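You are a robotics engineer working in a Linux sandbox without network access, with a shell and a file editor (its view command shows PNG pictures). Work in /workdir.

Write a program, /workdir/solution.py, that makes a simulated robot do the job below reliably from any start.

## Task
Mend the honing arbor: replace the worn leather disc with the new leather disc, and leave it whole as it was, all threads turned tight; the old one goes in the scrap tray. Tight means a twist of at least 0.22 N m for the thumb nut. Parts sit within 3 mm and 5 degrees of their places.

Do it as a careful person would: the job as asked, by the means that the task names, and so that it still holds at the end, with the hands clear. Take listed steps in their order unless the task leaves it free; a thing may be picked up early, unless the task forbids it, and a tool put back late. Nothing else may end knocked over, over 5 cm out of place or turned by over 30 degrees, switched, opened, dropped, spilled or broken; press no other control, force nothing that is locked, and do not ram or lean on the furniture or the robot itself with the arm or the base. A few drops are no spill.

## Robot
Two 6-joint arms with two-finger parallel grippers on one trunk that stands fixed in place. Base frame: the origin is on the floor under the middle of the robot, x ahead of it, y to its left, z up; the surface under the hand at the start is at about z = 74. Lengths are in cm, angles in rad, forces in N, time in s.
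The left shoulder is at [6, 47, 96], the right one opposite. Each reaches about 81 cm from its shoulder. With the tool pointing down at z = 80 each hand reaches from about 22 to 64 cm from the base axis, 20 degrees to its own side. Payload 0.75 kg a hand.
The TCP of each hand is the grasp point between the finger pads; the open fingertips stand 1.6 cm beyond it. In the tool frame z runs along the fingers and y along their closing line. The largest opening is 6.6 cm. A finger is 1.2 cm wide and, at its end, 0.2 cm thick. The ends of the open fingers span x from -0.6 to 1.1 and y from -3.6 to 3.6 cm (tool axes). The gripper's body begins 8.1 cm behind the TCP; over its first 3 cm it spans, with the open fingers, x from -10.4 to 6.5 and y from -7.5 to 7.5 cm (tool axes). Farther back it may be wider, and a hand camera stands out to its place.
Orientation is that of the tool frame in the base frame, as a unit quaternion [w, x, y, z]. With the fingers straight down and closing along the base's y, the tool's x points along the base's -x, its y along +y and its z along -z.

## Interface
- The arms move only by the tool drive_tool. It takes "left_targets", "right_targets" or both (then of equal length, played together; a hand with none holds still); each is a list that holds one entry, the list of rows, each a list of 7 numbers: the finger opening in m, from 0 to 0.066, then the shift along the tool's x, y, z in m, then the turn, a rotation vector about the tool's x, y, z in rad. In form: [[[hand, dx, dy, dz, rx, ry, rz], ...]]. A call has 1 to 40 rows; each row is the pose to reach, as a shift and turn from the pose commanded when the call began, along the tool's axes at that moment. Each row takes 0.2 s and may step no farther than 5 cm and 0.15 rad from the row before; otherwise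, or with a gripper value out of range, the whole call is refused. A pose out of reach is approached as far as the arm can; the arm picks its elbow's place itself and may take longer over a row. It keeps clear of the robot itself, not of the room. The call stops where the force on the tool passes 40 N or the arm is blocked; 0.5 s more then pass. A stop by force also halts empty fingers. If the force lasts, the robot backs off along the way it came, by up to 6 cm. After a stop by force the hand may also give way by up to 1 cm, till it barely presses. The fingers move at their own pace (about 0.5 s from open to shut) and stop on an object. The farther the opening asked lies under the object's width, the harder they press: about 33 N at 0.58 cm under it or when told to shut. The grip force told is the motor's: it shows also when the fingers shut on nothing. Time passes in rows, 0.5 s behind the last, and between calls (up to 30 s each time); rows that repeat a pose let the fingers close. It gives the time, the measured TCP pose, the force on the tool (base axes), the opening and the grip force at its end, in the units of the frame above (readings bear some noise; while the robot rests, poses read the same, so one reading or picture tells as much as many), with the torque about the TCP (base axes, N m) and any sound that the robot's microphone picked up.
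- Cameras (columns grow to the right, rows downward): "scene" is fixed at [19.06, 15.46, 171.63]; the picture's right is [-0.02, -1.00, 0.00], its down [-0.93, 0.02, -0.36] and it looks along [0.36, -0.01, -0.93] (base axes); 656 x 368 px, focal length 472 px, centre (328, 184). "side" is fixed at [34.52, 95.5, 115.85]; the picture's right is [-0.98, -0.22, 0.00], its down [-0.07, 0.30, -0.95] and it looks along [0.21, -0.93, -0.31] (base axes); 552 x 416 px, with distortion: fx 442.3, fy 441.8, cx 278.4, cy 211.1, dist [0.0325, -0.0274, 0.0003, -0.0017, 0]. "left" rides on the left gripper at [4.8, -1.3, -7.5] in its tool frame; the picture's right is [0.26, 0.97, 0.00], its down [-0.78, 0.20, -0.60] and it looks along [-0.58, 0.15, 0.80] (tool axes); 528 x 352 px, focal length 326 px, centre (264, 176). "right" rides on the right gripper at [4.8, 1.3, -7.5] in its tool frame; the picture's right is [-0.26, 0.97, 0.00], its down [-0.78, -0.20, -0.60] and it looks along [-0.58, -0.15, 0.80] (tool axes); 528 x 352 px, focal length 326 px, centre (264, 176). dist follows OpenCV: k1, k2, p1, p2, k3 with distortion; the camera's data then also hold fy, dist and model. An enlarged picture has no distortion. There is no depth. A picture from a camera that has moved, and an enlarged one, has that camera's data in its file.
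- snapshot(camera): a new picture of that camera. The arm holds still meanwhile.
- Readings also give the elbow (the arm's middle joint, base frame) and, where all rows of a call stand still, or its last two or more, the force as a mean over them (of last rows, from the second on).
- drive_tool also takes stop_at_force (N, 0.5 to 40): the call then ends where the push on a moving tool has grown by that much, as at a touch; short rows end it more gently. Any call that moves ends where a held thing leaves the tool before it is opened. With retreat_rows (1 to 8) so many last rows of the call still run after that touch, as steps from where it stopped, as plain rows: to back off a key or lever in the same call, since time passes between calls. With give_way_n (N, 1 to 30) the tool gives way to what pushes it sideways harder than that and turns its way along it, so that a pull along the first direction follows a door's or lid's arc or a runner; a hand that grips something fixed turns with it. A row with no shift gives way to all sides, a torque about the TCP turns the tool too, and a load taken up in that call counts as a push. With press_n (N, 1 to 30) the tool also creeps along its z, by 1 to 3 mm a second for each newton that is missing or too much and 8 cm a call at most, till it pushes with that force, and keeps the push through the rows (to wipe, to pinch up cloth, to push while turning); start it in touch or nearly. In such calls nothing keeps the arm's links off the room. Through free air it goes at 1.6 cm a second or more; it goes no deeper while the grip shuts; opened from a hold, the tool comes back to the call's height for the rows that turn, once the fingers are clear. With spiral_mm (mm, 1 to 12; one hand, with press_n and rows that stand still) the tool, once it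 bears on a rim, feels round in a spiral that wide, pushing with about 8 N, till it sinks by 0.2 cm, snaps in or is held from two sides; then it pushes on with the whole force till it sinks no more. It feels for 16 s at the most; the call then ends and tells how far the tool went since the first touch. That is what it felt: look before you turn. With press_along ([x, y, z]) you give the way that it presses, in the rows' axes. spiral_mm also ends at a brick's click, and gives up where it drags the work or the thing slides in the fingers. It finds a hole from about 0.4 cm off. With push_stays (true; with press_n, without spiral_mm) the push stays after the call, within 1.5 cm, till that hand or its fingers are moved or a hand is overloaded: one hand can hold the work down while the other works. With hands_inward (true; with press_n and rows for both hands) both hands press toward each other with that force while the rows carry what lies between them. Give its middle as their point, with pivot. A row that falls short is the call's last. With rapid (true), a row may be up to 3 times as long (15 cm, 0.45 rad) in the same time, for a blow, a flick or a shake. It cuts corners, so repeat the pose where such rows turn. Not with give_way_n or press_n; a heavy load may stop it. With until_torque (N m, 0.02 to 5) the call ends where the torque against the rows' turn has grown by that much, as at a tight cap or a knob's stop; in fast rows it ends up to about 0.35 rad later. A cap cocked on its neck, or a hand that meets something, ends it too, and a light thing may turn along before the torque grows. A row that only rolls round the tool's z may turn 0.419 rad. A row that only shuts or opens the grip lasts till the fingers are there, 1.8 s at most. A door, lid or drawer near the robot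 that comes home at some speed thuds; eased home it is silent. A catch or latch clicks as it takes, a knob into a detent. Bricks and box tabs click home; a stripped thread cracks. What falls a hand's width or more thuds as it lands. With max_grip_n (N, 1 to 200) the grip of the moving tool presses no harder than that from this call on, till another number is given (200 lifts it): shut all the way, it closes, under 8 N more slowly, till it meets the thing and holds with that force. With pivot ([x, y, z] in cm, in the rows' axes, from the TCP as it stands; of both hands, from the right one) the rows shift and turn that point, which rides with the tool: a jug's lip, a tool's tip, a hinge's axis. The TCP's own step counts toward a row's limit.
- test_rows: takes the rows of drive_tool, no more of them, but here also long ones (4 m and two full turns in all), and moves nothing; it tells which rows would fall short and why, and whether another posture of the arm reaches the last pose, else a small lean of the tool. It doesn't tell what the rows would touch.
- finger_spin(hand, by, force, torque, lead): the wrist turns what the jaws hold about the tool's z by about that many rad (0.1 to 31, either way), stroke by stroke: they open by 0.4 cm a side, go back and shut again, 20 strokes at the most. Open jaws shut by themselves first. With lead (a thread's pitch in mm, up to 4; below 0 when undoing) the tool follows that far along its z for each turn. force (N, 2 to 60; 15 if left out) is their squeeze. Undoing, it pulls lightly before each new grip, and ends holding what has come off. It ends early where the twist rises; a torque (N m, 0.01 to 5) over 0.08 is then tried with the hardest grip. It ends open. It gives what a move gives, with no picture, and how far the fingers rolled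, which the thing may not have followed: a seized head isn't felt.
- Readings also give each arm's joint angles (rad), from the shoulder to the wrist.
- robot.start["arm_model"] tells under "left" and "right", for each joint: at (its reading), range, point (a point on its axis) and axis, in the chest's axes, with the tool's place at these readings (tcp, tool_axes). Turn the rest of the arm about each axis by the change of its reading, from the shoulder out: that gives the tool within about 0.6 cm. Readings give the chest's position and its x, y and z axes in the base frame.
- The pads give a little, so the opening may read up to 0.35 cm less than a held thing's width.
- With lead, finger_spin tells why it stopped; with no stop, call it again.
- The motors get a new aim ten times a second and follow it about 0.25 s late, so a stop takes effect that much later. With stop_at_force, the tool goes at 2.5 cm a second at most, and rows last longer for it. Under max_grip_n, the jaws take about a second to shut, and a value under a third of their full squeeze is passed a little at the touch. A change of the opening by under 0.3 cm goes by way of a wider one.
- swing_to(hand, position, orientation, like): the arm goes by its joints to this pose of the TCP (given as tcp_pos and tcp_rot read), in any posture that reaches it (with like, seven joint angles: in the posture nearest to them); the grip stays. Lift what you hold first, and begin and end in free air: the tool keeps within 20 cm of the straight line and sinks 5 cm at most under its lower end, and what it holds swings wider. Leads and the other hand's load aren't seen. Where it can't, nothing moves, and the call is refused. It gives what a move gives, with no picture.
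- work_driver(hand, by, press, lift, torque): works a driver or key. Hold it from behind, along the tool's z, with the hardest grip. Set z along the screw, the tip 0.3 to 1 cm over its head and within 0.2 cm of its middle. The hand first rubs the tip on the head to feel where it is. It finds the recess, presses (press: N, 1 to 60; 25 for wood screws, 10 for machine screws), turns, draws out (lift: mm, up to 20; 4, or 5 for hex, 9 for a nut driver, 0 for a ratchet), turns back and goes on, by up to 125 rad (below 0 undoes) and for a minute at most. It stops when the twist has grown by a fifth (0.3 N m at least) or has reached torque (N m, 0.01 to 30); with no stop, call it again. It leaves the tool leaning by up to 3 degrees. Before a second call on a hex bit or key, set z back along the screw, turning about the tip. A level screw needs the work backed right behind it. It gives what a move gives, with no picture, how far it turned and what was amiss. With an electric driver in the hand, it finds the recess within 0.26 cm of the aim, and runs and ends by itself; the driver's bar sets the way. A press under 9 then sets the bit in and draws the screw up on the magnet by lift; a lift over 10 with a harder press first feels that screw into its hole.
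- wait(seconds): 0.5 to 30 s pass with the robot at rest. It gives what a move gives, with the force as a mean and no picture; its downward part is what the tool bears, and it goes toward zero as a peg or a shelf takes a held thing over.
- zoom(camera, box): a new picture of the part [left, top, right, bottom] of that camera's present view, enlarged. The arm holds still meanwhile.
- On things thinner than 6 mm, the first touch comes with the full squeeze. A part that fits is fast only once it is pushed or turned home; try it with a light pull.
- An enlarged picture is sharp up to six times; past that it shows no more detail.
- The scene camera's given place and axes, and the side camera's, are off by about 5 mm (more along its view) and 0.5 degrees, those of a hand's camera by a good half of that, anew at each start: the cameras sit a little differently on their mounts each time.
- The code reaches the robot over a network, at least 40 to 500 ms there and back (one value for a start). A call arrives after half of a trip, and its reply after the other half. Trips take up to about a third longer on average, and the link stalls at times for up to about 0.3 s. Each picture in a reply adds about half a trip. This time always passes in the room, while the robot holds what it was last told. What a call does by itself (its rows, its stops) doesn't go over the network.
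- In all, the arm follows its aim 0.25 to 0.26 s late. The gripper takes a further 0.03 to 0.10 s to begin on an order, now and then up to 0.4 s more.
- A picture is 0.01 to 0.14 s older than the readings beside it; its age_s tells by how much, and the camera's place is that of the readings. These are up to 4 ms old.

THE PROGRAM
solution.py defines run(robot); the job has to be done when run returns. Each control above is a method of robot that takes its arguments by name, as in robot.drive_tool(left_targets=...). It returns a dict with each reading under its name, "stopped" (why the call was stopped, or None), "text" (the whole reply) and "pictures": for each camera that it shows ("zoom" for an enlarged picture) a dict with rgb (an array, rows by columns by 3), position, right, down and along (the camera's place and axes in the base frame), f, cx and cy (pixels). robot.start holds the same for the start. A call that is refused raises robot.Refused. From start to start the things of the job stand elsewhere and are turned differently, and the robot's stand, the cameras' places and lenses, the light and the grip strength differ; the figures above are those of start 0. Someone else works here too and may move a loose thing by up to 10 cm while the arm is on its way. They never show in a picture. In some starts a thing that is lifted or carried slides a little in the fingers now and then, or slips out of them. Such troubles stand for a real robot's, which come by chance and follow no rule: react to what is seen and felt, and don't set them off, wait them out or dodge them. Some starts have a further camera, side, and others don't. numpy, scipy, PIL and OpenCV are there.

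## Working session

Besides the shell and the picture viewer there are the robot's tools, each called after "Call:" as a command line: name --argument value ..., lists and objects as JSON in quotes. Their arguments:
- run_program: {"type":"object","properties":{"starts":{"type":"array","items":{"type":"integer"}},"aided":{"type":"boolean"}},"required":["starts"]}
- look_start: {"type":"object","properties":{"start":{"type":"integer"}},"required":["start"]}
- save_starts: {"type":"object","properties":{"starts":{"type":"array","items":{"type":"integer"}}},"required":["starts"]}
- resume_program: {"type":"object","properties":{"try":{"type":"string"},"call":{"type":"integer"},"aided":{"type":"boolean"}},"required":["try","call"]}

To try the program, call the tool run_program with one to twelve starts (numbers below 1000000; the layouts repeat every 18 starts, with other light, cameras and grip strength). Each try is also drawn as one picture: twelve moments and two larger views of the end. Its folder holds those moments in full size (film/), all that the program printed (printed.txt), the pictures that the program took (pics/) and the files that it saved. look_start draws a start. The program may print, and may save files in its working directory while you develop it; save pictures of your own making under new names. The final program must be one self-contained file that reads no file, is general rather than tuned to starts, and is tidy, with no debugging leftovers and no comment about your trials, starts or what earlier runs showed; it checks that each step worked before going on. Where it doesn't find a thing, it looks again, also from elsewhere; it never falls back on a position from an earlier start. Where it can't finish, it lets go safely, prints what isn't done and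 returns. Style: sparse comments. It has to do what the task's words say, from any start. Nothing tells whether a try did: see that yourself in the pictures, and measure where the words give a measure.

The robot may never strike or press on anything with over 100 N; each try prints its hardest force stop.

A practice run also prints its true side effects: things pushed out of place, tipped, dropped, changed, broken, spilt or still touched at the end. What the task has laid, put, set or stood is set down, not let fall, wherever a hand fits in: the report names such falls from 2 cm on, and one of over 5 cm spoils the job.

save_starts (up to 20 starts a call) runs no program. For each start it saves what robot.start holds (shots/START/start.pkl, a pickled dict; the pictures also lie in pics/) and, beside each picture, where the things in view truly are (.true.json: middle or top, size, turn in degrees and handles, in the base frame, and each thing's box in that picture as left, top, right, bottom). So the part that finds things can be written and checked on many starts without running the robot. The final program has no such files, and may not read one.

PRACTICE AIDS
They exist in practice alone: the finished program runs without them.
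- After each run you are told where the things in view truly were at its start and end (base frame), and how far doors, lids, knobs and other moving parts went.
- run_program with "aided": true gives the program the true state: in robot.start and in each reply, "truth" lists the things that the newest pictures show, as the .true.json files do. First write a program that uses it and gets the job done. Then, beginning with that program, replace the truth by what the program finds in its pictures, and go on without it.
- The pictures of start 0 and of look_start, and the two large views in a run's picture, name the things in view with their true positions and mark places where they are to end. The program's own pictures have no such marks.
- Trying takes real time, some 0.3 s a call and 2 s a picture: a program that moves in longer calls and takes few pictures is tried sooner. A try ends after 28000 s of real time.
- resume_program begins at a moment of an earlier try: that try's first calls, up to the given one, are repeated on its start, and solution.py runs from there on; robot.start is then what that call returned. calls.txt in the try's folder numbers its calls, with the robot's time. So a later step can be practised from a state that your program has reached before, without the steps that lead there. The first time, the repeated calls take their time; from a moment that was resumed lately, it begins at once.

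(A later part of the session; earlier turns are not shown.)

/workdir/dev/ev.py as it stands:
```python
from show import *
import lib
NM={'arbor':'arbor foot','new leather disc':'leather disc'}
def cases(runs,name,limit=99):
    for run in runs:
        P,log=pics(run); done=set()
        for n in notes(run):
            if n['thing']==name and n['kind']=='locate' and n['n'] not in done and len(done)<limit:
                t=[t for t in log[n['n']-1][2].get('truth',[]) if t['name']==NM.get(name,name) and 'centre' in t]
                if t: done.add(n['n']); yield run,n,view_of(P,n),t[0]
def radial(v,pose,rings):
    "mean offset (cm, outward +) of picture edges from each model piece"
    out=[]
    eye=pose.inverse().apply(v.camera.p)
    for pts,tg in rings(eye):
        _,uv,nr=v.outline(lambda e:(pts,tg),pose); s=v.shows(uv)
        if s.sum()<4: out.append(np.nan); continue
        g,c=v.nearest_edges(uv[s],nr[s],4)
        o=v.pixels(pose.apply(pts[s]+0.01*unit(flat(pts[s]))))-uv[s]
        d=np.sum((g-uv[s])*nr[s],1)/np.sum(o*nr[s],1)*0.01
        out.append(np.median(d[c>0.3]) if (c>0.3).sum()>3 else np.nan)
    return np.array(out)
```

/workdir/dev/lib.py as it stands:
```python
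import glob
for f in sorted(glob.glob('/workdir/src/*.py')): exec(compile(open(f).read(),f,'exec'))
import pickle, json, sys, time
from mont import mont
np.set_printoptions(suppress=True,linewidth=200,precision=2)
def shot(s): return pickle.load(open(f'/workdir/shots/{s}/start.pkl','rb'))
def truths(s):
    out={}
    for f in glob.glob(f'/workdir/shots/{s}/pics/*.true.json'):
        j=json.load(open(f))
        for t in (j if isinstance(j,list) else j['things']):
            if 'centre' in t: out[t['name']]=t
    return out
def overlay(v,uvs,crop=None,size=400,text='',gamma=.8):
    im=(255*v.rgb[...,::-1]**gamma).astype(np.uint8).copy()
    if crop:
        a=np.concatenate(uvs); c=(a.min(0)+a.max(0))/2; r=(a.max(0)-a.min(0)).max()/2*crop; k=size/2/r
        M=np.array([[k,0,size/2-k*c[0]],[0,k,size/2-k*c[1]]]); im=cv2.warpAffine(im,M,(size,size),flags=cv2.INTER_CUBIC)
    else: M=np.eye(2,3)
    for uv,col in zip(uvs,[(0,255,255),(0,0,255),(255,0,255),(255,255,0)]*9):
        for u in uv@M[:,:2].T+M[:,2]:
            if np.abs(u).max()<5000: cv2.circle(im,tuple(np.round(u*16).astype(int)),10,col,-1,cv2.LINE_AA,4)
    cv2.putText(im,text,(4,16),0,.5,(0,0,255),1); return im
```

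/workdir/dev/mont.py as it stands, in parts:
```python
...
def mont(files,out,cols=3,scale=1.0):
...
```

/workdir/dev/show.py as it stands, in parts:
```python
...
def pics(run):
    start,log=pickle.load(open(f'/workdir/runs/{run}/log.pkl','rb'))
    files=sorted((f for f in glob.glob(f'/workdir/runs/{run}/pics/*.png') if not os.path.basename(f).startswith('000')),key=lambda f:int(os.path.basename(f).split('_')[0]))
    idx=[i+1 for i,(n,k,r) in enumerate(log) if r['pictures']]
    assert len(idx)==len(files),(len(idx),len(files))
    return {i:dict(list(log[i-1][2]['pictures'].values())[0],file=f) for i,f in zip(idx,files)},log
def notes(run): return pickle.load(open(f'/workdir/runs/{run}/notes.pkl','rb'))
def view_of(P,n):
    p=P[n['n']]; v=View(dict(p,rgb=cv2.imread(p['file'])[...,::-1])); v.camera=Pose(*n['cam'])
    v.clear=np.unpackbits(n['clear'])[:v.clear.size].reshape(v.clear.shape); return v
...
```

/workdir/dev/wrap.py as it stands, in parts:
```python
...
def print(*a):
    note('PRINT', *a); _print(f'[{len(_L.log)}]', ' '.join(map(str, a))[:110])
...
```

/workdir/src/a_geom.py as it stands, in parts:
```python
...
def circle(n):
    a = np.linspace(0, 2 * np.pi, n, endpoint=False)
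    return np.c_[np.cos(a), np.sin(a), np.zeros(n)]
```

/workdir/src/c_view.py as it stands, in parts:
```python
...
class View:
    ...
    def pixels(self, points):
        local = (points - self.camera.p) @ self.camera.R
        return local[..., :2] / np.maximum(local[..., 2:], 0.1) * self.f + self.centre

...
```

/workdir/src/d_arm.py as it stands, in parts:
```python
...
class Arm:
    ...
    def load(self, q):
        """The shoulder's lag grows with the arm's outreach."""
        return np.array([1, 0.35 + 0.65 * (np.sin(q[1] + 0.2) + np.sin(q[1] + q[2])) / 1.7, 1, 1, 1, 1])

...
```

Call:
run_program --starts '[0,1,3,5,6,10,12,14]' --aided true

```text
start 0: the program ran to its end; ended at 537 s after 255 calls; force stops 0; side effects: hone nut on the floor; hone worn was dropped, not set down; picture: runs/015_start0/film.png
truly, at the start (base frame, cm): arbor foot middle [48.2, 21.4, 81.5], turned -91.0 degrees; reeded disc middle [48.2, 21.4, 80.1], turned -91.0 degrees; brass spacer middle [48.2, 21.4, 81.8], turned -91.0 degrees; leather disc middle [44.0, 42.8, 75.6], turned 67.0 degrees; felt disc middle [48.2, 21.4, 85.5], turned -91.0 degrees; flange middle [48.2, 21.4, 86.9], turned -91.0 degrees; thumb nut middle [48.2, 21.4, 88.4], turned -91.0 degrees; worn leather disc middle [48.2, 21.4, 83.6], turned -91.0 degrees; scrap tray top [49.1, -1.3, 74.4], turned -104.0 degrees; scrap tray middle [49.1, -1.3, 75.7], turned -104.0 degrees
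truly, at the end (base frame, cm): arbor foot middle [48.3, 21.4, 81.5], turned -91.0 degrees; reeded disc middle [48.3, 21.4, 80.1], turned -91.0 degrees; brass spacer middle [48.3, 21.4, 81.8], turned -92.0 degrees; leather disc middle [22.5, 56.3, 76.8], turned 155.0 degrees; felt disc middle [46.7, 31.8, 74.9], turned -28.0 degrees; flange middle [36.8, 24.9, 74.5], turned -94.0 degrees; thumb nut middle [22.1, 29.7, 0.9], turned -62.0 degrees; worn leather disc middle [37.5, 6.1, 76.8], turned -76.0 degrees; scrap tray top [49.1, -1.3, 74.4], turned -104.0 degrees; disc board middle [56.1, 45.5, 74.4], turned -83.0 degrees; orange t-shirt middle [54.1, 67.7, 78.3], its own corners (two of the hem, then the upper outer ends) [[55.0, 58.3, 74.4], [52.4, 68.7, 74.2], [66.9, 59.7, 75.1], [47.5, 61.2, 74.1]], the middle of its top edge [57.4, 78.7, 74.4], 12% lying open
real 756 cpu 16 sim 536.9

start 1: the program ran to its end; ended at 448 s after 221 calls; force stops 0; side effects: hone worn was dropped, not set down; picture: runs/015_start1/film.png
truly, at the start (base frame, cm): arbor foot middle [43.4, 12.3, 81.5], turned -61.0 degrees; reeded disc middle [43.4, 12.3, 80.1], turned -61.0 degrees; brass spacer middle [43.4, 12.3, 81.8], turned -61.0 degrees; leather disc middle [54.0, 40.4, 75.9], turned -35.0 degrees; felt disc middle [43.4, 12.3, 85.5], turned -61.0 degrees; flange middle [43.4, 12.3, 86.9], turned -61.0 degrees; thumb nut middle [43.4, 12.3, 88.4], turned -61.0 degrees; worn leather disc middle [43.4, 12.3, 83.6], turned -61.0 degrees; scrap tray top [49.9, -13.3, 74.4], turned -95.0 degrees; scrap tray middle [49.9, -13.3, 75.7], turned -95.0 degrees
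truly, at the end (base frame, cm): arbor foot middle [43.4, 12.2, 81.5], turned -61.0 degrees; reeded disc middle [43.4, 12.2, 80.1], turned -61.0 degrees; brass spacer middle [43.4, 12.2, 81.8], turned -61.0 degrees; leather disc middle [48.0, 31.2, 75.9], turned -52.0 degrees; felt disc middle [35.1, 24.0, 74.9], turned -82.0 degrees; flange middle [18.4, 37.9, 74.5], turned 84.0 degrees; thumb nut middle [39.4, 22.7, 74.9], turned -177.0 degrees; worn leather disc middle [40.9, -15.2, 76.8], turned -64.0 degrees; scrap tray top [49.9, -13.3, 74.4], turned -95.0 degrees; disc board middle [53.3, 38.4, 74.4], turned -87.0 degrees; orange t-shirt middle [49.1, 62.7, 78.3], its own corners (two of the hem, then the upper outer ends) [[50.0, 53.3, 74.4], [47.4, 63.7, 74.2], [61.9, 54.7, 75.1], [42.5, 56.2, 74.1]], the middle of its top edge [52.4, 73.7, 74.4], 12% lying open; scrap tray middle [49.9, -13.3, 75.7], turned -95.0 degrees
real 609 cpu 16 sim 448.3

start 3: the program ran to its end; ended at 456 s after 234 calls; force stops 0; side effects: hone worn was dropped, not set down; picture: runs/015_start3/film.png
truly, at the start (base frame, cm): arbor foot middle [45.6, 11.4, 81.5], turned -89.0 degrees; reeded disc middle [45.6, 11.4, 80.1], turned -89.0 degrees; brass spacer middle [45.6, 11.4, 81.8], turned -89.0 degrees; leather disc middle [49.6, 35.2, 75.9], turned -143.0 degrees; felt disc middle [45.6, 11.4, 85.5], turned -89.0 degrees; flange middle [45.6, 11.4, 86.9], turned -89.0 degrees; thumb nut middle [45.6, 11.4, 88.4], turned -89.0 degrees; worn leather disc middle [45.6, 11.4, 83.6], turned -89.0 degrees; scrap tray top [46.9, -7.9, 74.4], turned -77.0 degrees; disc board middle [51.2, 36.6, 74.4], turned -89.0 degrees; scrap tray middle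 [46.9, -7.9, 75.7], turned -77.0 degrees; arbor leaflet middle [78.1, 15.3, 87.3], turned -93.0 degrees
truly, at the end (base frame, cm): arbor foot middle [45.6, 11.4, 81.5], turned -89.0 degrees; reeded disc middle [45.6, 11.4, 80.1], turned -89.0 degrees; brass spacer middle [45.6, 11.4, 81.8], turned -89.0 degrees; leather disc middle [46.0, 22.9, 75.0], turned -139.0 degrees; felt disc middle [37.4, 14.4, 76.0], turned -113.0 degrees; flange middle [39.3, 22.2, 75.4], turned -83.0 degrees; thumb nut middle [36.1, 23.6, 74.9], turned 24.0 degrees; worn leather disc middle [33.4, -10.3, 75.0], turned 93.0 degrees; scrap tray top [46.9, -7.9, 74.4], turned -77.0 degrees; disc board middle [51.2, 36.6, 74.4], turned -89.0 degrees; orange t-shirt middle [49.1, 62.7, 78.3], its own corners (two of the hem, then the upper outer ends) [[50.0, 53.3, 74.4], [47.4, 63.7, 74.2], [61.9, 54.7, 75.1], [42.5, 56.2, 74.1]], the middle of its top edge [52.4, 73.7, 74.4], 12% lying open
real 656 cpu 18 sim 456.1

start 5: the program ran to its end; ended at 388 s after 211 calls; force stops 0; side effects: hone worn was dropped, not set down; picture: runs/015_start5/film.png
truly, at the start (base frame, cm): arbor foot middle [46.9, 15.9, 81.5], turned -104.0 degrees; reeded disc middle [46.9, 15.9, 80.1], turned -104.0 degrees; brass spacer middle [46.9, 15.9, 81.8], turned -104.0 degrees; leather disc middle [50.5, 42.3, 75.9], turned 42.0 degrees; felt disc middle [46.9, 15.9, 85.5], turned -104.0 degrees; flange middle [46.9, 15.9, 86.9], turned -104.0 degrees; thumb nut middle [46.9, 15.9, 88.4], turned -104.0 degrees; worn leather disc middle [46.9, 15.9, 83.6], turned -104.0 degrees; scrap tray top [50.1, -9.4, 74.4], turned -77.0 degrees; scrap tray middle [50.1, -9.4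, 75.7], turned -77.0 degrees; disc board middle [51.5, 40.3, 74.4], turned -97.0 degrees
truly, at the end (base frame, cm): arbor foot middle [46.9, 15.9, 81.5], turned -104.0 degrees; reeded disc middle [46.9, 15.9, 80.1], turned -104.0 degrees; brass spacer middle [46.9, 15.9, 81.8], turned -104.0 degrees; leather disc middle [48.5, 37.0, 75.9], turned 38.0 degrees; felt disc middle [40.4, 28.1, 74.9], turned 150.0 degrees; flange middle [35.1, 25.6, 75.9], turned 133.0 degrees; thumb nut middle [34.2, 32.0, 74.9], turned 71.0 degrees; worn leather disc middle [39.9, 6.0, 75.0], turned -116.0 degrees; scrap tray top [50.1, -9.4, 74.4], turned -77.0 degrees; disc board middle [51.5, 40.3, 74.4], turned -97.0 degrees; orange t-shirt middle [49.1, 67.7, 78.3], its own corners (two of the hem, then the upper outer ends) [[50.0, 58.3, 74.4], [47.4, 68.7, 74.2], [61.9, 59.7, 75.1], [42.5, 61.2, 74.1]], the middle of its top edge [52.4, 78.7, 74.4], 12% lying open
real 562 cpu 16 sim 387.8

start 6: the program ran to its end; ended at 512 s after 234 calls; force stops 0; side effects: hone worn was dropped, not set down; picture: runs/015_start6/film.png
truly, at the start (base frame, cm): arbor foot middle [47.7, 21.0, 81.5], turned -74.0 degrees; reeded disc middle [47.7, 21.0, 80.1], turned -74.0 degrees; brass spacer middle [47.7, 21.0, 81.8], turned -74.0 degrees; leather disc middle [47.4, 49.2, 75.9], turned -141.0 degrees; felt disc middle [47.7, 21.0, 85.5], turned -74.0 degrees; flange middle [47.7, 21.0, 86.9], turned -74.0 degrees; thumb nut middle [47.7, 21.0, 88.4], turned -74.0 degrees; worn leather disc middle [47.7, 21.0, 83.6], turned -74.0 degrees; scrap tray top [49.8, -2.4, 74.4], turned -109.0 degrees; scrap tray middle [49.8, -2.4, 75.7], turned -109.0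 degrees
truly, at the end (base frame, cm): arbor foot middle [47.7, 20.9, 81.5], turned -74.0 degrees; reeded disc middle [47.7, 20.9, 80.1], turned -74.0 degrees; brass spacer middle [47.7, 20.9, 81.8], turned -74.0 degrees; leather disc middle [45.2, 38.8, 75.9], turned -131.0 degrees; felt disc middle [41.0, 21.8, 78.5], turned -113.0 degrees; flange middle [36.8, 21.2, 75.9], turned -116.0 degrees; thumb nut middle [40.3, 21.2, 76.6], turned 125.0 degrees; worn leather disc middle [41.7, 10.4, 75.0], turned -90.0 degrees; scrap tray top [49.8, -2.4, 74.4], turned -109.0 degrees; disc board middle [51.8, 45.9, 74.4], turned -112.0 degrees
real 676 cpu 18 sim 511.3

start 10: the program ran to its end; ended at 454 s after 236 calls; force stops 0; side effects: hone worn was dropped, not set down; picture: runs/015_start10/film.png
truly, at the start (base frame, cm): arbor foot middle [46.8, 7.4, 81.5], turned -43.0 degrees; reeded disc middle [46.8, 7.4, 80.1], turned -43.0 degrees; brass spacer middle [46.8, 7.4, 81.8], turned -43.0 degrees; leather disc middle [51.5, 22.8, 75.0], turned -102.0 degrees; felt disc middle [46.8, 7.4, 85.5], turned -43.0 degrees; flange middle [46.8, 7.4, 86.9], turned -43.0 degrees; thumb nut middle [46.8, 7.4, 88.4], turned -43.0 degrees; worn leather disc middle [46.8, 7.4, 83.6], turned -43.0 degrees; scrap tray top [55.5, -13.5, 74.4], turned -95.0 degrees; scrap tray middle [55.5, -13.5, 75.7], turned -95.0 degrees; disc board middle [56.7, 37.3, 74.4], turned -80.0 degrees
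truly, at the end (base frame, cm): arbor foot middle [46.8, 7.4, 81.5], turned -43.0 degrees; reeded disc middle [46.8, 7.4, 80.1], turned -43.0 degrees; brass spacer middle [46.8, 7.4, 81.8], turned -43.0 degrees; leather disc middle [48.9, 19.7, 75.0], turned -105.0 degrees; felt disc middle [36.5, 25.4, 74.9], turned -31.0 degrees; flange middle [31.5, 24.5, 74.5], turned 97.0 degrees; thumb nut middle [36.5, 5.9, 74.9], turned -101.0 degrees; worn leather disc middle [28.0, 0.3, 75.0], turned 47.0 degrees; scrap tray top [55.5, -13.5, 74.4], turned -95.0 degrees; disc board middle [56.7, 37.3, 74.4], turned -80.0 degrees; orange t-shirt middle [54.1, 62.7, 78.3], its own corners (two of the hem, then the upper outer ends) [[55.0, 53.3, 74.4], [52.4, 63.7, 74.2], [66.9, 54.7, 75.1], [47.5, 56.2, 74.1]], the middle of its top edge [57.4, 73.7, 74.4], 12% lying open
real 647 cpu 18 sim 453.9

start 12: the program ran to its end; ended at 465 s after 249 calls; force stops 0; side effects: hone worn was dropped, not set down; picture: runs/015_start12/film.png
truly, at the start (base frame, cm): arbor foot middle [42.2, 6.4, 81.5], turned -150.0 degrees; reeded disc middle [42.2, 6.4, 80.1], turned -150.0 degrees; brass spacer middle [42.2, 6.4, 81.8], turned -150.0 degrees; leather disc middle [42.1, 36.4, 75.9], turned 44.0 degrees; felt disc middle [42.2, 6.4, 85.5], turned -150.0 degrees; flange middle [42.2, 6.4, 86.9], turned -150.0 degrees; thumb nut middle [42.2, 6.4, 88.4], turned -150.0 degrees; worn leather disc middle [42.2, 6.4, 83.6], turned -150.0 degrees; scrap tray top [50.2, -16.1, 74.4], turned -83.0 degrees; scrap tray middle [50.2, -16.1, 75.7], turned -83.0 degrees; disc board middle [51.9, 31.6, 74.4], turned -96.0 degrees
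truly, at the end (base frame, cm): arbor foot middle [42.2, 6.3, 81.5], turned -150.0 degrees; reeded disc middle [42.2, 6.3, 80.1], turned -150.0 degrees; brass spacer middle [42.2, 6.3, 81.8], turned -150.0 degrees; leather disc middle [29.2, 14.7, 76.8], turned -36.0 degrees; felt disc middle [24.3, 13.5, 74.9], turned -65.0 degrees; flange middle [37.2, 18.5, 74.5], turned -141.0 degrees; thumb nut middle [35.1, 12.1, 74.9], turned -10.0 degrees; worn leather disc middle [19.7, -3.0, 76.7], turned 59.0 degrees; scrap tray top [50.2, -16.1, 74.4], turned -83.0 degrees; orange t-shirt middle [49.1, 57.7, 78.3], its own corners (two of the hem, then the upper outer ends) [[50.0, 48.3, 74.4], [47.4, 58.7, 74.2], [61.9, 49.7, 75.1], [42.5, 51.2, 74.1]], the middle of its top edge [52.4, 68.7, 74.4], 12% lying open; disc board middle [51.9, 31.6, 74.4], turned -96.0 degrees; scrap tray middle [50.2, -16.1, 75.7], turned -83.0 degrees
real 683 cpu 19 sim 464.8

start 14: the program ran to its end; ended at 499 s after 268 calls; force stops 0; side effects: hone worn was dropped, not set down; picture: runs/015_start14/film.png
truly, at the start (base frame, cm): arbor foot middle [51.4, 11.5, 81.5], turned -126.0 degrees; reeded disc middle [51.4, 11.5, 80.1], turned -126.0 degrees; brass spacer middle [51.4, 11.5, 81.8], turned -126.0 degrees; leather disc middle [44.5, 32.8, 75.9], turned 21.0 degrees; felt disc middle [51.4, 11.5, 85.5], turned -126.0 degrees; flange middle [51.4, 11.5, 86.9], turned -126.0 degrees; thumb nut middle [51.4, 11.5, 88.4], turned -126.0 degrees; worn leather disc middle [51.4, 11.5, 83.6], turned -126.0 degrees; scrap tray top [50.8, -13.1, 74.4], turned -101.0 degrees; scrap tray middle [50.8, -13.1, 75.7], turned -101.0 degrees; disc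 board middle [52.3, 35.6, 74.4], turned -96.0 degrees
truly, at the end (base frame, cm): arbor foot middle [51.7, 12.3, 81.5], turned -111.0 degrees; reeded disc middle [51.7, 12.4, 80.1], turned -111.0 degrees; brass spacer middle [51.7, 12.4, 81.8], turned -111.0 degrees; leather disc middle [39.6, 22.9, 75.0], turned 34.0 degrees; felt disc middle [44.2, 17.0, 76.4], turned -110.0 degrees; flange middle [44.6, 18.7, 74.5], turned -109.0 degrees; thumb nut middle [28.3, 16.0, 74.9], turned -114.0 degrees; worn leather disc middle [42.3, 6.2, 75.0], turned -124.0 degrees; scrap tray top [50.8, -13.1, 74.4], turned -101.0 degrees; disc board middle [52.3, 35.6, 74.4], turned -96.0 degrees; orange t-shirt middle [49.1, 62.7, 78.3], its own corners (two of the hem, then the upper outer ends) [[50.0, 53.3, 74.4], [47.4, 63.7, 74.2], [61.9, 54.7, 75.1], [42.5, 56.2, 74.1]], the middle of its top edge [52.4, 73.7, 74.4], 12% lying open; scrap tray middle [50.8, -13.1, 75.7], turned -101.0 degrees
[56] Trouble: turning the nut stopped in row 8 (left hand): the held thing left the tool; the commanded pose is now
[79] Trouble: turning the nut stopped in row 8 (left hand): the held thing left the tool; the commanded pose is now
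real 702 cpu 18 sim 498.8
```

```bash
cd /workdir && python3 - <<'E'
import glob,re
for run in sorted(glob.glob('runs/015*')):
    o=run[14:]+':'
    for l in open(run+'/notes.txt'):
        if '] WIG' in l: o+=' | '+l.split('WIG ')[1][:2]
        if '] step' in l: o+=f" {float(l.split()[-1]):.1f}"
        if '] seat' in l: o+=f" ={float(l.split()[-1]):.1f}"
    print(o.replace('0.','.'))
for run in sorted(glob.glob('runs/015*')):
    print(run[14:],[(l.split('LOOK ')[1][:3],l.split()[-1]) for l in open(run+'/notes.txt') if 'LOOK' in l])
E
./nt 015_start14 18 100 'nudge|move|None' 120 | awk '!/loc arbor/ || !s[$1]++'
```

```text
0: | fl -.2 -.3 -.4 -.5 -.5 -.5 -.6 -.6 =.2 | fl -1.0 =-.1 | fl -1.0 =-.1 | fl -1.0 =-.1 | fl -.3 -.4 -.5 -.5 -.5 -.5 -.6 -.6 =.3 | fl -.3 -.4 -.5 -.5 -.5 -.5 -.6 -.6 =.3 | fl -.4 -.5 -.5 -.6 =.3 | fl -1.2 =-.3 | fe -1.0 =-.0 | fe -.1 -.1 -.1 -.6 -.6 -.6 -.6 -.6 =-.0 | fe -.5 -.5 -.6 -.6 =-.0 | fe -.1 -.1 -.3 -.5 -.5 -.5 -.6 -.6 =-.0
1: | fl -.9 =-.0 | fl -.8 =.1 | fl -.8 =.1 | fl -1.0 =-.1 | fl -1.1 =-.2 | fl -1.0 =-.1 | fl -1.0 =-.1 | fl -1.1 =-.2 | fe -1.3 =-.0 | fe -.1 -.1 -.1 -.2 -.3 -.3 -.4 -.5 =2.2 | fe -1.1 =-.0 | fe -.1 -.3 -.4 -.4 -.5 -.5 -.6 -.6 =-.0
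10: | fl -.2 -.2 -.2 -.3 -.3 -.3 -.3 -.4 =.1 | fl -.8 =.1 | fl -1.0 =-.1 | fl -.7 =.2 | fl -.3 -.3 -.6 =.3 | fl -.7 =.2 | fl -.9 =-.0 | fl -.3 -.4 -.4 -.7 =.2 | fe -.2 -.5 -.7 =.0 | fe -.9 =.0 | fe -1.3 =.0 | fe -.6 =.0
12: | fl -.1 -.2 -.4 -.5 -.5 -.5 -.6 -.5 =.3 | fl -1.0 =-.1 | fl -.2 -.4 -.5 -.6 -.7 =.2 | fl -.2 -.3 -.5 -.7 =.2 | fl -.8 =.1 | fl -1.0 =-.1 | fl -1.0 =-.1 | fl -.8 =.1 | fe -.1 -.2 -.3 -.4 -.4 -.4 -.6 -.7 =-.0 | fe -1.2 =-.0 | fe -.7 =-.0 | fe -.1 -.1 -.1 -.3 -.4 -.4 -.4 -.5 =2.2
14: | fl -.4 -.7 =.2 | fl -.9 =-.0 | fl -.1 -.3 -.5 -.7 =.2 | fl -1.0 =-.1 | fl -.2 -.5 -.5 -.6 -.7 =.2 | fl -.1 -.4 -.5 -.6 -.6 =.3 | fl -1.0 =-.1 | fl -1.0 =-.1 | fe -.8 =.0 | fe -1.2 =.0 | fe -.5 -.7 =.0 | fe -.8 =.0
3: | fl -.2 -.3 -.3 -.6 -.6 -.6 -.6 -.6 =.3 | fl -1.0 =-.1 | fl -1.0 =-.1 | fl -1.0 =-.1 | fl -1.0 =-.1 | fl -1.0 =-.1 | fl -1.0 =-.1 | fl -1.0 =-.1 | fe -1.1 =-.0 | fe -.1 -.1 -.4 -.4 -.4 -.5 -.6 -.6 =.1 | fe -1.1 =.0 | fe -1.1 =.0
5: | fl -.9 =-.0 | fl -.9 =-.0 | fl -.3 -.5 -.6 =.3 | fl -.9 =-.0 | fl -1.0 =-.1 | fl -.9 =-.0 | fl -.9 =-.0 | fl -1.0 =-.1 | fe -1.2 =-.0 | fe -1.1 =-.0 | fe -.1 -.1 -.1 -.7 =-.0 | fe -.1 -.4 -.6 -.7 =-.0
6: | fl -.9 =.0 | fl -.6 -.6 =.3 | fl -.9 =-.0 | fl -.9 =-.0 | fl -.9 =-.0 | fl -1.0 =-.1 | fl -.7 =.2 | fl -1.0 =-.1 | fe -1.2 =-.0 | fe -.1 -.5 -.6 -.7 =-.0 | fe -.1 -.3 -.4 -.6 -.6 =.0 | fe -.1 -.3 -.4 -.5 -.5 -.6 =-.0
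0 [('thu', 't180'), ('fla', 't0'), ('fel', 't180'), ('wor', 't90'), ('new', 't90')]
1 [('thu', 't180'), ('fla', 't0'), ('fel', 't0'), ('wor', 't90'), ('new', 't0')]
10 [('thu', 't180'), ('fla', 't180'), ('fel', 't0'), ('wor', 't180'), ('new', 't0')]
12 [('thu', 't180'), ('fla', 't0'), ('fel', 't0'), ('wor', 't90'), ('new', 't90')]
14 [('thu', 't0'), ('fla', 't180'), ('fel', 't10'), ('wor', 't0'), ('new', 't180')]
3 [('thu', 't0'), ('fla', 't31'), ('fel', 't29'), ('wor', 't180'), ('new', 't0')]
5 [('thu', 't0'), ('fla', 't90'), ('fel', 't180'), ('wor', 't0'), ('new', 't0')]
6 [('thu', 't167'), ('fla', 't90'), ('fel', 't163'), ('wor', 't0'), ('new', 't0')]
[18 33s] loc arbor [51.46 11.79 73.86] tilt [-0. -0.7] s 0.94 | true [51.4, 11.5, 81.5] y-126 t0
[18 33s] == take_off nut
[20 35s] loc arbor [51.44 11.78 73.86] tilt [0. -0.7] s 0.96 | true [51.4, 11.5, 81.5] y-126 t0
[22 38s] loc arbor [51.49 11.69 73.88] tilt [0.2 -0.2] s 0.95 | true [51.4, 11.5, 81.5] y-126 t0
[23 40s] trim [-0.05 0.01 0.12]
[24 42s] grip 0.000 3.270
[26 48s] trim [-0.05 -0.02 -0.07]
[27 50s] grip 0.000 3.290
[29 58s] trim [-0.02 -0.04 -0.15]
[30 59s] grip 0.000 3.250
[32 67s] trim [0.03 -0.06 -0.23]
[33 68s] grip 0.000 3.290
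[35 76s] trim [0.05 -0.07 0.02]
[36 77s] grip 0.000 3.280
[39 86s] trim [-0.06 0.01 0.08]
[40 88s] grip 0.000 3.290
[42 95s] trim [0.03 -0.07 -0. ]
[43 97s] grip 0.000 3.250
[45 104s] trim [0.06 -0.03 -0.17]
[46 106s] grip 0.000 3.280
[53 120s] trim [-0.01 0.08 -0.19]
[54 122s] grip 0.000 3.320
[55 124s] STOP drive_tool stopped in row 8 (left hand): the held thing left the tool; the commanded pose is now the meas
[56 125s] grip 6.600 6.570
[56 125s] PRINT Trouble: turning the nut stopped in row 8 (left hand): the held thing left the tool; the commanded pose 
[56 125s] == take_off nut
[59 130s] loc arbor [52.06 12.88 73.86] tilt [-0. -0.7] s 0.98 | true [51.9, 12.6, 81.5] y-115 t0
[61 132s] loc arbor [52.05 12.89 73.86] tilt [0. -0.7] s 0.97 | true [51.9, 12.6, 81.5] y-115 t0
[63 134s] loc arbor [52.02 12.79 73.92] tilt [0.2 -0.2] s 0.98 | true [51.9, 12.6, 81.5] y-115 t0
[65 138s] trim [0.08 -0.05 0.01]
[66 140s] grip 0.000 3.340
[70 149s] trim [0.11 -0.08 0.03]
[71 150s] grip 0.000 3.380
[76 163s] trim [-0. 0.04 0.22]
[77 165s] grip 0.000 3.390
[78 167s] STOP drive_tool stopped in row 8 (left hand): the held thing left the tool; the commanded pose is now the meas
[79 169s] grip 6.600 6.440
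[79 169s] PRINT Trouble: turning the nut stopped in row 8 (left hand): the held thing left the tool; the commanded pose 
[79 169s] == take_off nut
[82 172s] loc arbor [51.8 12.62 73.85] tilt [-0.1 -0.7] s 0.97 | true [51.7, 12.4, 81.5] y-111 t0
[84 175s] loc arbor [51.78 12.53 73.91] tilt [0.2 -0.2] s 0.95 | true [51.7, 12.4, 81.5] y-111 t0
[92 188s] trim [-0.01 0.08 -0.04]
[93 190s] grip 0.000 3.340
[96 198s] trim [-0.1 0.06 0.05]
[97 199s] grip 0.000 3.370
```

```bash
cd /workdir && cat > dev/calls.py <<'E'
import pickle,numpy as np,sys
np.set_printoptions(suppress=True,precision=3,linewidth=200)
s,log=pickle.load(open(f'/workdir/runs/{sys.argv[1]}/log.pkl','rb')); h=sys.argv[4] if len(sys.argv)>4 else 'left'
for i in range(int(sys.argv[2]),int(sys.argv[3])+1):
    n,k,r=log[i-1]
    if h+'_tcp_pos' in r:
        rows=k.get(h+'_targets',[[[0]*7]])[0]
        o=f"{i} {n[:2]} n{len(rows)} o{rows[-1][0]*100:.1f} {r[h+'_tcp_pos']} F{r[h+'_wrist_force']} Mz{r[h+'_moment'][2]} w{r[h+'_gripper_width']} q{[round(x*1000) for x in np.array(r[h+'_joint angles'])[[0,1,3,4,5]]]} r{r[h+'_joint angles'][6]:.1f} {'STOP' if r['stopped'] else ''}"
    else: o=f"{i} pic "+' '.join(f"{t['name'][:5]}{t['centre']} y{t['yaw']:.0f} t{t['tilt']}" for t in r.get('truth',[]) if t['name'] in('thumb nut','arbor foot'))
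    print(o.replace(',',''))
E
python3 dev/calls.py 015_start14 22 102
```

```text
22 pic arbor[51.4 11.5 81.5] y-126 t0 thumb[51.4 11.5 88.4] y-126 t0
23 dr n8 o4.8 [51.48 11.65 89.8] F[-6.8 5.8 -2.4] Mz-0.03 w4.84 q[677 932 618 -49 1595] r0.0 
24 dr n2 o0.0 [51.5 11.7 89.83] F[-5.8 5.4 -0.3] Mz0.03 w3.27 q[677 932 616 -51 1597] r0.0 
25 dr n8 o0.0 [51.63 11.6 89.88] F[-2.3 1.9 -0.2] Mz-0.06 w3.27 q[679 935 609 -54 1593] r2.9 
26 dr n16 o4.8 [51.48 11.62 89.67] F[-3.8 2.1 -1.1] Mz-0.02 w4.78 q[679 935 616 -51 1593] r-2.9 
27 dr n2 o0.0 [51.5 11.7 89.67] F[6.6 -4.9 5.7] Mz0.03 w3.29 q[677 934 620 -51 1592] r-2.9 
28 dr n15 o0.0 [51.56 11.71 89.8] F[-7.6 4.3 0.2] Mz-0.05 w3.27 q[677 934 614 -52 1595] r2.9 
29 dr n16 o4.8 [51.51 11.6 89.7] F[-3.6 2.2 -2.1] Mz-0.01 w4.79 q[677 934 616 -47 1590] r-2.9 
30 dr n2 o0.0 [51.52 11.67 89.74] F[-7.5 6.1 -1.0] Mz0.0 w3.25 q[677 935 613 -49 1597] r-2.9 
31 dr n15 o0.0 [51.54 11.7 89.82] F[5.3 -3.9 7.3] Mz-0.06 w3.25 q[677 934 613 -52 1597] r2.9 
32 dr n16 o4.8 [51.56 11.58 89.74] F[2.0 -2.0 0.1] Mz0.04 w4.76 q[677 934 614 -49 1590] r-2.9 
33 dr n2 o0.0 [51.61 11.64 89.76] F[-7.5 6.2 -0.6] Mz0.02 w3.29 q[677 935 611 -51 1593] r-2.9 
34 dr n15 o0.0 [51.6 11.62 89.85] F[-5.2 4.2 -0.5] Mz0.0 w3.29 q[677 935 611 -52 1593] r2.9 
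35 dr n16 o4.8 [51.58 11.57 90.11] F[-5.8 4.9 -1.1] Mz-0.03 w4.78 q[679 935 599 -51 1604] r-2.9 
36 dr n2 o0.0 [51.65 11.63 90.12] F[-1.4 2.8 2.2] Mz-0.06 w3.28 q[677 935 599 -51 1604] r-2.9 
37 dr n15 o0.0 [51.62 11.61 90.18] F[-0.2 0.4 0.9] Mz-0.06 w3.28 q[679 934 600 -54 1602] r2.9 
38 dr n16 o4.8 [51.53 11.57 89.74] F[0.2 -0.5 0.4] Mz-0.02 w4.81 q[679 934 618 -49 1590] r-2.9 
39 dr n4 o4.8 [51.47 11.65 90.29] F[2.4 -2.5 0.6] Mz-0.03 w4.81 q[679 915 634 -51 1583] r-2.9 
40 dr n2 o0.0 [51.5 11.69 90.29] F[3.9 -2.4 1.0] Mz0.0 w3.29 q[677 915 635 -51 1583] r-2.9 
41 dr n15 o0.0 [51.53 11.68 90.4] F[-7.7 4.6 -0.3] Mz-0.01 w3.29 q[677 927 607 -52 1604] r2.9 
42 dr n16 o4.8 [51.56 11.57 90.32] F[-2.8 1.4 -1.5] Mz0.01 w4.76 q[677 925 613 -49 1595] r-2.9 
43 dr n2 o0.0 [51.56 11.67 90.3] F[3.0 -1.2 0.6] Mz0.06 w3.25 q[677 925 614 -51 1597] r-2.9 
44 dr n15 o0.0 [51.59 11.68 90.42] F[4.4 -2.7 3.9] Mz-0.04 w3.25 q[677 925 609 -51 1600] r2.9 
45 dr n16 o4.8 [51.59 11.61 90.27] F[-5.1 4.6 -1.3] Mz0.0 w4.79 q[677 927 613 -49 1595] r-2.9 
46 dr n2 o0.0 [51.59 11.66 90.3] F[1.2 -1.9 0.4] Mz-0.03 w3.28 q[677 925 613 -51 1595] r-2.9 
47 dr n8 o0.0 [51.56 11.69 90.36] F[2.1 -1.6 4.2] Mz-0.04 w3.28 q[677 925 613 -49 1597] r-0.0 
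48 dr n6 o0.0 [51.59 11.65 90.7] F[-4.4 3.4 -3.8] Mz-0.01 w3.28 q[677 922 607 -49 1602] r0.0 
49 dr n8 o0.0 [51.62 11.59 90.86] F[3.0 -2.3 0.8] Mz0.0 w3.28 q[677 920 604 -49 1600] r2.9 
50 dr n16 o4.8 [51.67 11.59 91.02] F[6.9 -6.2 2.6] Mz-0.01 w4.78 q[677 920 602 -49 1602] r-2.9 
51 dr n5 o4.8 [51.58 11.68 90.06] F[-7.0 4.5 -2.2] Mz-0.02 w4.78 q[677 934 604 -51 1602] r-2.9 
52 dr n4 o4.8 [51.67 11.58 90.26] F[-1.7 0.7 -0.8] Mz0.02 w4.78 q[677 934 599 -51 1602] r-2.9 
53 dr n4 o4.8 [51.52 11.72 90.25] F[2.2 -1.5 0.3] Mz0.02 w4.78 q[677 934 599 -51 1611] r-2.9 
54 dr n2 o0.0 [51.5 11.71 90.25] F[-1.1 -0.5 0.7] Mz0.02 w3.32 q[677 927 613 -49 1600] r-2.9 
55 dr n8 o0.0 [50.85 10.52 90.6] F[4.6 -5.4 3.1] Mz0.01 w0.0 q[693 922 609 -28 1595] r-0.5 STOP
56 dr n2 o6.6 [49.91 9.04 90.82] F[-0.1 -7.6 -0.9] Mz-0.21 w6.57 q[716 923 599 -10 1592] r-0.5 
57 sw n1 o0.0 [49.94 9.03 90.82] F[3.9 -3.0 0.5] Mz-0.03 w6.59 q[716 923 600 -10 1590] r-0.5 
58 dr n13 o6.6 [46.85 5.11 93.53] F[-6.2 6.2 -3.1] Mz0.03 w6.59 q[817 906 543 -54 1621] r0.2 
59 pic arbor[51.9 12.6 81.5] y-115 t0 thumb[51.9 12.6 89.3] y-178 t0
60 dr n6 o6.6 [47.5 6.02 93.33] F[1.5 -1.1 0.8] Mz-0.02 w6.59 q[798 904 555 -52 1621] r0.1 
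61 pic arbor[51.9 12.6 81.5] y-115 t0 thumb[51.9 12.6 89.3] y-178 t0
62 dr n8 o6.6 [51.57 13.04 92.1] F[-1.8 1.0 -1.0] Mz-0.02 w6.59 q[658 869 660 -49 1607] r0.0 
63 pic arbor[51.9 12.6 81.5] y-115 t0 thumb[51.9 12.6 89.3] y-178 t0
64 dr n8 o4.8 [52.17 12.66 90.85] F[5.1 -3.9 1.0] Mz0.01 w4.82 q[656 925 597 -49 1620] r0.0 
65 dr n4 o4.8 [52.13 12.69 90.63] F[4.6 -4.5 1.2] Mz0.0 w4.82 q[656 929 595 -49 1621] r0.0 
66 dr n2 o0.0 [52.14 12.71 90.62] F[5.2 -2.8 2.3] Mz0.01 w3.34 q[656 929 597 -49 1621] r0.0 
67 dr n8 o0.0 [52.09 12.76 90.74] F[-4.8 3.4 -1.3] Mz-0.03 w3.34 q[656 925 600 -47 1620] r2.9 
68 dr n16 o4.8 [52.16 12.67 90.97] F[6.2 -3.0 2.1] Mz0.0 w4.82 q[656 923 593 -47 1621] r-2.9 
69 dr n5 o4.8 [52.14 12.68 90.92] F[-7.6 5.7 -1.9] Mz-0.01 w4.82 q[656 929 586 -47 1628] r-2.9 
70 dr n4 o4.8 [52.17 12.65 90.51] F[2.1 -2.1 0.5] Mz0.0 w4.82 q[656 932 593 -47 1620] r-2.9 
71 dr n2 o0.0 [52.18 12.68 90.49] F[5.1 -2.8 2.7] Mz0.0 w3.38 q[656 932 593 -49 1620] r-2.9 
72 dr n8 o0.0 [52.1 12.79 90.54] F[1.1 0.6 2.7] Mz-0.01 w3.38 q[654 929 599 -49 1621] r-0.0 
73 dr n6 o0.0 [52.14 12.74 90.88] F[-3.2 2.5 -2.7] Mz-0.02 w3.38 q[656 925 593 -49 1627] r-0.0 
74 dr n8 o0.0 [52.16 12.68 90.81] F[7.3 -5.4 0.7] Mz-0.01 w3.38 q[656 923 602 -49 1614] r2.9 
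75 dr n16 o4.8 [52.15 12.7 90.84] F[8.7 -6.3 1.9] Mz0.02 w4.78 q[656 922 604 -49 1614] r-2.9 
76 dr n4 o4.8 [52.06 12.77 90.7] F[-2.1 0.5 -0.9] Mz-0.01 w4.78 q[656 923 604 -49 1620] r-2.9 
77 dr n2 o0.0 [52.07 12.74 90.69] F[3.7 -3.5 3.2] Mz0.0 w3.39 q[656 923 606 -49 1616] r-2.9 
78 dr n8 o0.0 [52.74 14.24 91.3] F[-2.7 4.2 -1.1] Mz0.0 w0.0 q[635 916 600 -68 1642] r-0.2 STOP
79 dr n2 o6.6 [54.09 16.52 91.59] F[7.1 7.6 7.1] Mz-0.27 w6.44 q[600 908 607 -99 1644] r-0.3 
80 sw n1 o0.0 [54.1 16.59 91.61] F[0.3 -0.4 1.1] Mz-0.01 w6.57 q[599 908 606 -101 1648] r-0.3 
81 dr n10 o6.6 [47.51 6.08 92.83] F[-0.5 0.3 -1.8] Mz0.03 w6.58 q[796 922 536 -51 1635] r0.1 
82 pic arbor[51.7 12.4 81.5] y-111 t0 thumb[51.7 12.4 89.3] y-84 t0
83 dr n7 o6.6 [51.18 12.7 92.3] F[-3.3 4.3 -2.5] Mz0.01 w6.58 q[667 869 654 -51 1620] r0.0 
84 pic arbor[51.7 12.4 81.5] y-111 t0 thumb[51.7 12.4 89.3] y-84 t0
85 dr n8 o4.8 [51.76 12.48 90.07] F[-0.2 0.5 -1.3] Mz-0.04 w4.78 q[661 930 613 -45 1614] r0.0 
86 dr n5 o4.8 [51.73 12.48 90.24] F[7.8 -5.7 1.2] Mz0.0 w4.78 q[661 929 609 -45 1620] r0.0 
87 dr n4 o4.8 [52.02 12.43 91.09] F[-6.6 4.1 -2.4] Mz-0.01 w4.78 q[661 918 602 -51 1614] r0.0 
88 dr n5 o4.8 [51.78 12.44 90.26] F[-2.1 1.5 -0.6] Mz-0.01 w4.78 q[661 929 607 -45 1618] r0.0 
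89 dr n4 o4.8 [51.9 12.36 90.81] F[-6.6 4.7 -1.3] Mz-0.03 w4.78 q[661 932 585 -45 1628] r0.0 
90 dr n4 o4.8 [51.6 12.59 89.99] F[6.6 -6.0 0.8] Mz0.03 w4.78 q[661 944 586 -45 1644] r0.0 
91 dr n5 o4.8 [51.67 12.54 89.92] F[3.6 -2.9 -0.8] Mz0.02 w4.78 q[661 942 592 -45 1634] r0.0 
92 dr n5 o4.8 [51.82 12.54 90.57] F[6.5 -5.4 1.7] Mz-0.01 w4.78 q[661 929 600 -51 1625] r0.0 
93 dr n2 o0.0 [51.8 12.53 90.53] F[-1.0 1.6 -0.6] Mz-0.01 w3.34 q[663 929 599 -51 1627] r0.0 
94 dr n8 o0.0 [51.89 12.45 90.6] F[-2.1 1.9 -0.5] Mz0.02 w3.34 q[661 927 600 -49 1618] r2.9 
95 dr n16 o4.8 [51.84 12.46 90.76] F[3.0 -2.3 -0.2] Mz-0.01 w4.85 q[663 927 597 -47 1625] r-2.9 
96 dr n4 o4.8 [51.73 12.53 90.53] F[3.4 -2.9 0.4] Mz-0.02 w4.85 q[663 925 606 -47 1623] r-2.9 
97 dr n2 o0.0 [51.74 12.53 90.55] F[-0.7 0.9 0.1] Mz0.01 w3.37 q[663 925 604 -49 1623] r-2.9 
98 dr n8 o0.0 [51.88 12.43 90.81] F[-3.5 4.2 -3.3] Mz0.01 w3.37 q[663 927 593 -49 1627] r-0.0 
99 dr n6 o0.0 [51.78 12.51 91.32] F[5.6 -4.3 0.1] Mz0.02 w3.37 q[663 909 611 -49 1620] r-0.0 
100 dr n5 o0.0 [51.71 12.59 92.61] F[-3.1 1.5 -2.7] Mz-0.01 w3.37 q[663 916 555 -49 1674] r-0.0 
101 pic arbor[51.7 12.4 81.5] y-111 t0 thumb[51.4 12.5 91.4] y-114 t2
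102 dr n8 o0.0 [40.54 15.24 93.9] F[0.3 0.4 0.2] Mz0.01 w3.37 q[735 461 1325 19 1410] r-0.1 
```

```bash
cd /workdir/dev && cat > looks.py <<'E'
from ev import *
def looks(runs):
    for run in runs:
        P,log=pics(run); N=notes(run); L=[l for l in open(f'/workdir/runs/{run}/notes.txt') if '] LOOK' in l]
        for l in L:
            n0=int(l[1:].split()[0]); name=l.split('LOOK ')[1].split(' |')[0]
            ns=[n for n in N if n['n']>n0 and n['thing']==name and n['kind']=='locate'][:2]
            for k,n in enumerate(ns):
                t=[t for t in log[n['n']-1][2].get('truth',[]) if t['name']==NM.get(name,name) and 'centre' in t]
                if t: yield run,k,n,view_of(P,n),t[0]
R15=[r.split('/')[-1] for r in sorted(glob.glob('/workdir/runs/015*'))]
if __name__=='__main__':
    ims=[]
    for run,k,n,v,t in looks(R15):
        if k==1:
            uv=v.pixels(np.array(t['centre'])+circle(8)@v.camera.R.T*3.2)
            ims.append((n['thing'],t['tilt'],overlay(v,[uv],1.3,220,f"{run[9:]}:{n['n']} t{t['tilt']} {n['score']*n['ok']:.2f}")))
    print(t)
    mont([i[2] for i in sorted(ims,key=lambda i:i[:2])],'m.png',8,1)
E
python3 looks.py
```

```text
{'name': 'leather disc', 'centre': [45.2, 38.8, 75.9], 'size': [5.6, 5.6, 2.0], 'yaw': -131.0, 'tilt': 0, 'foot_top_z': [74.9, 76.9]}
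```

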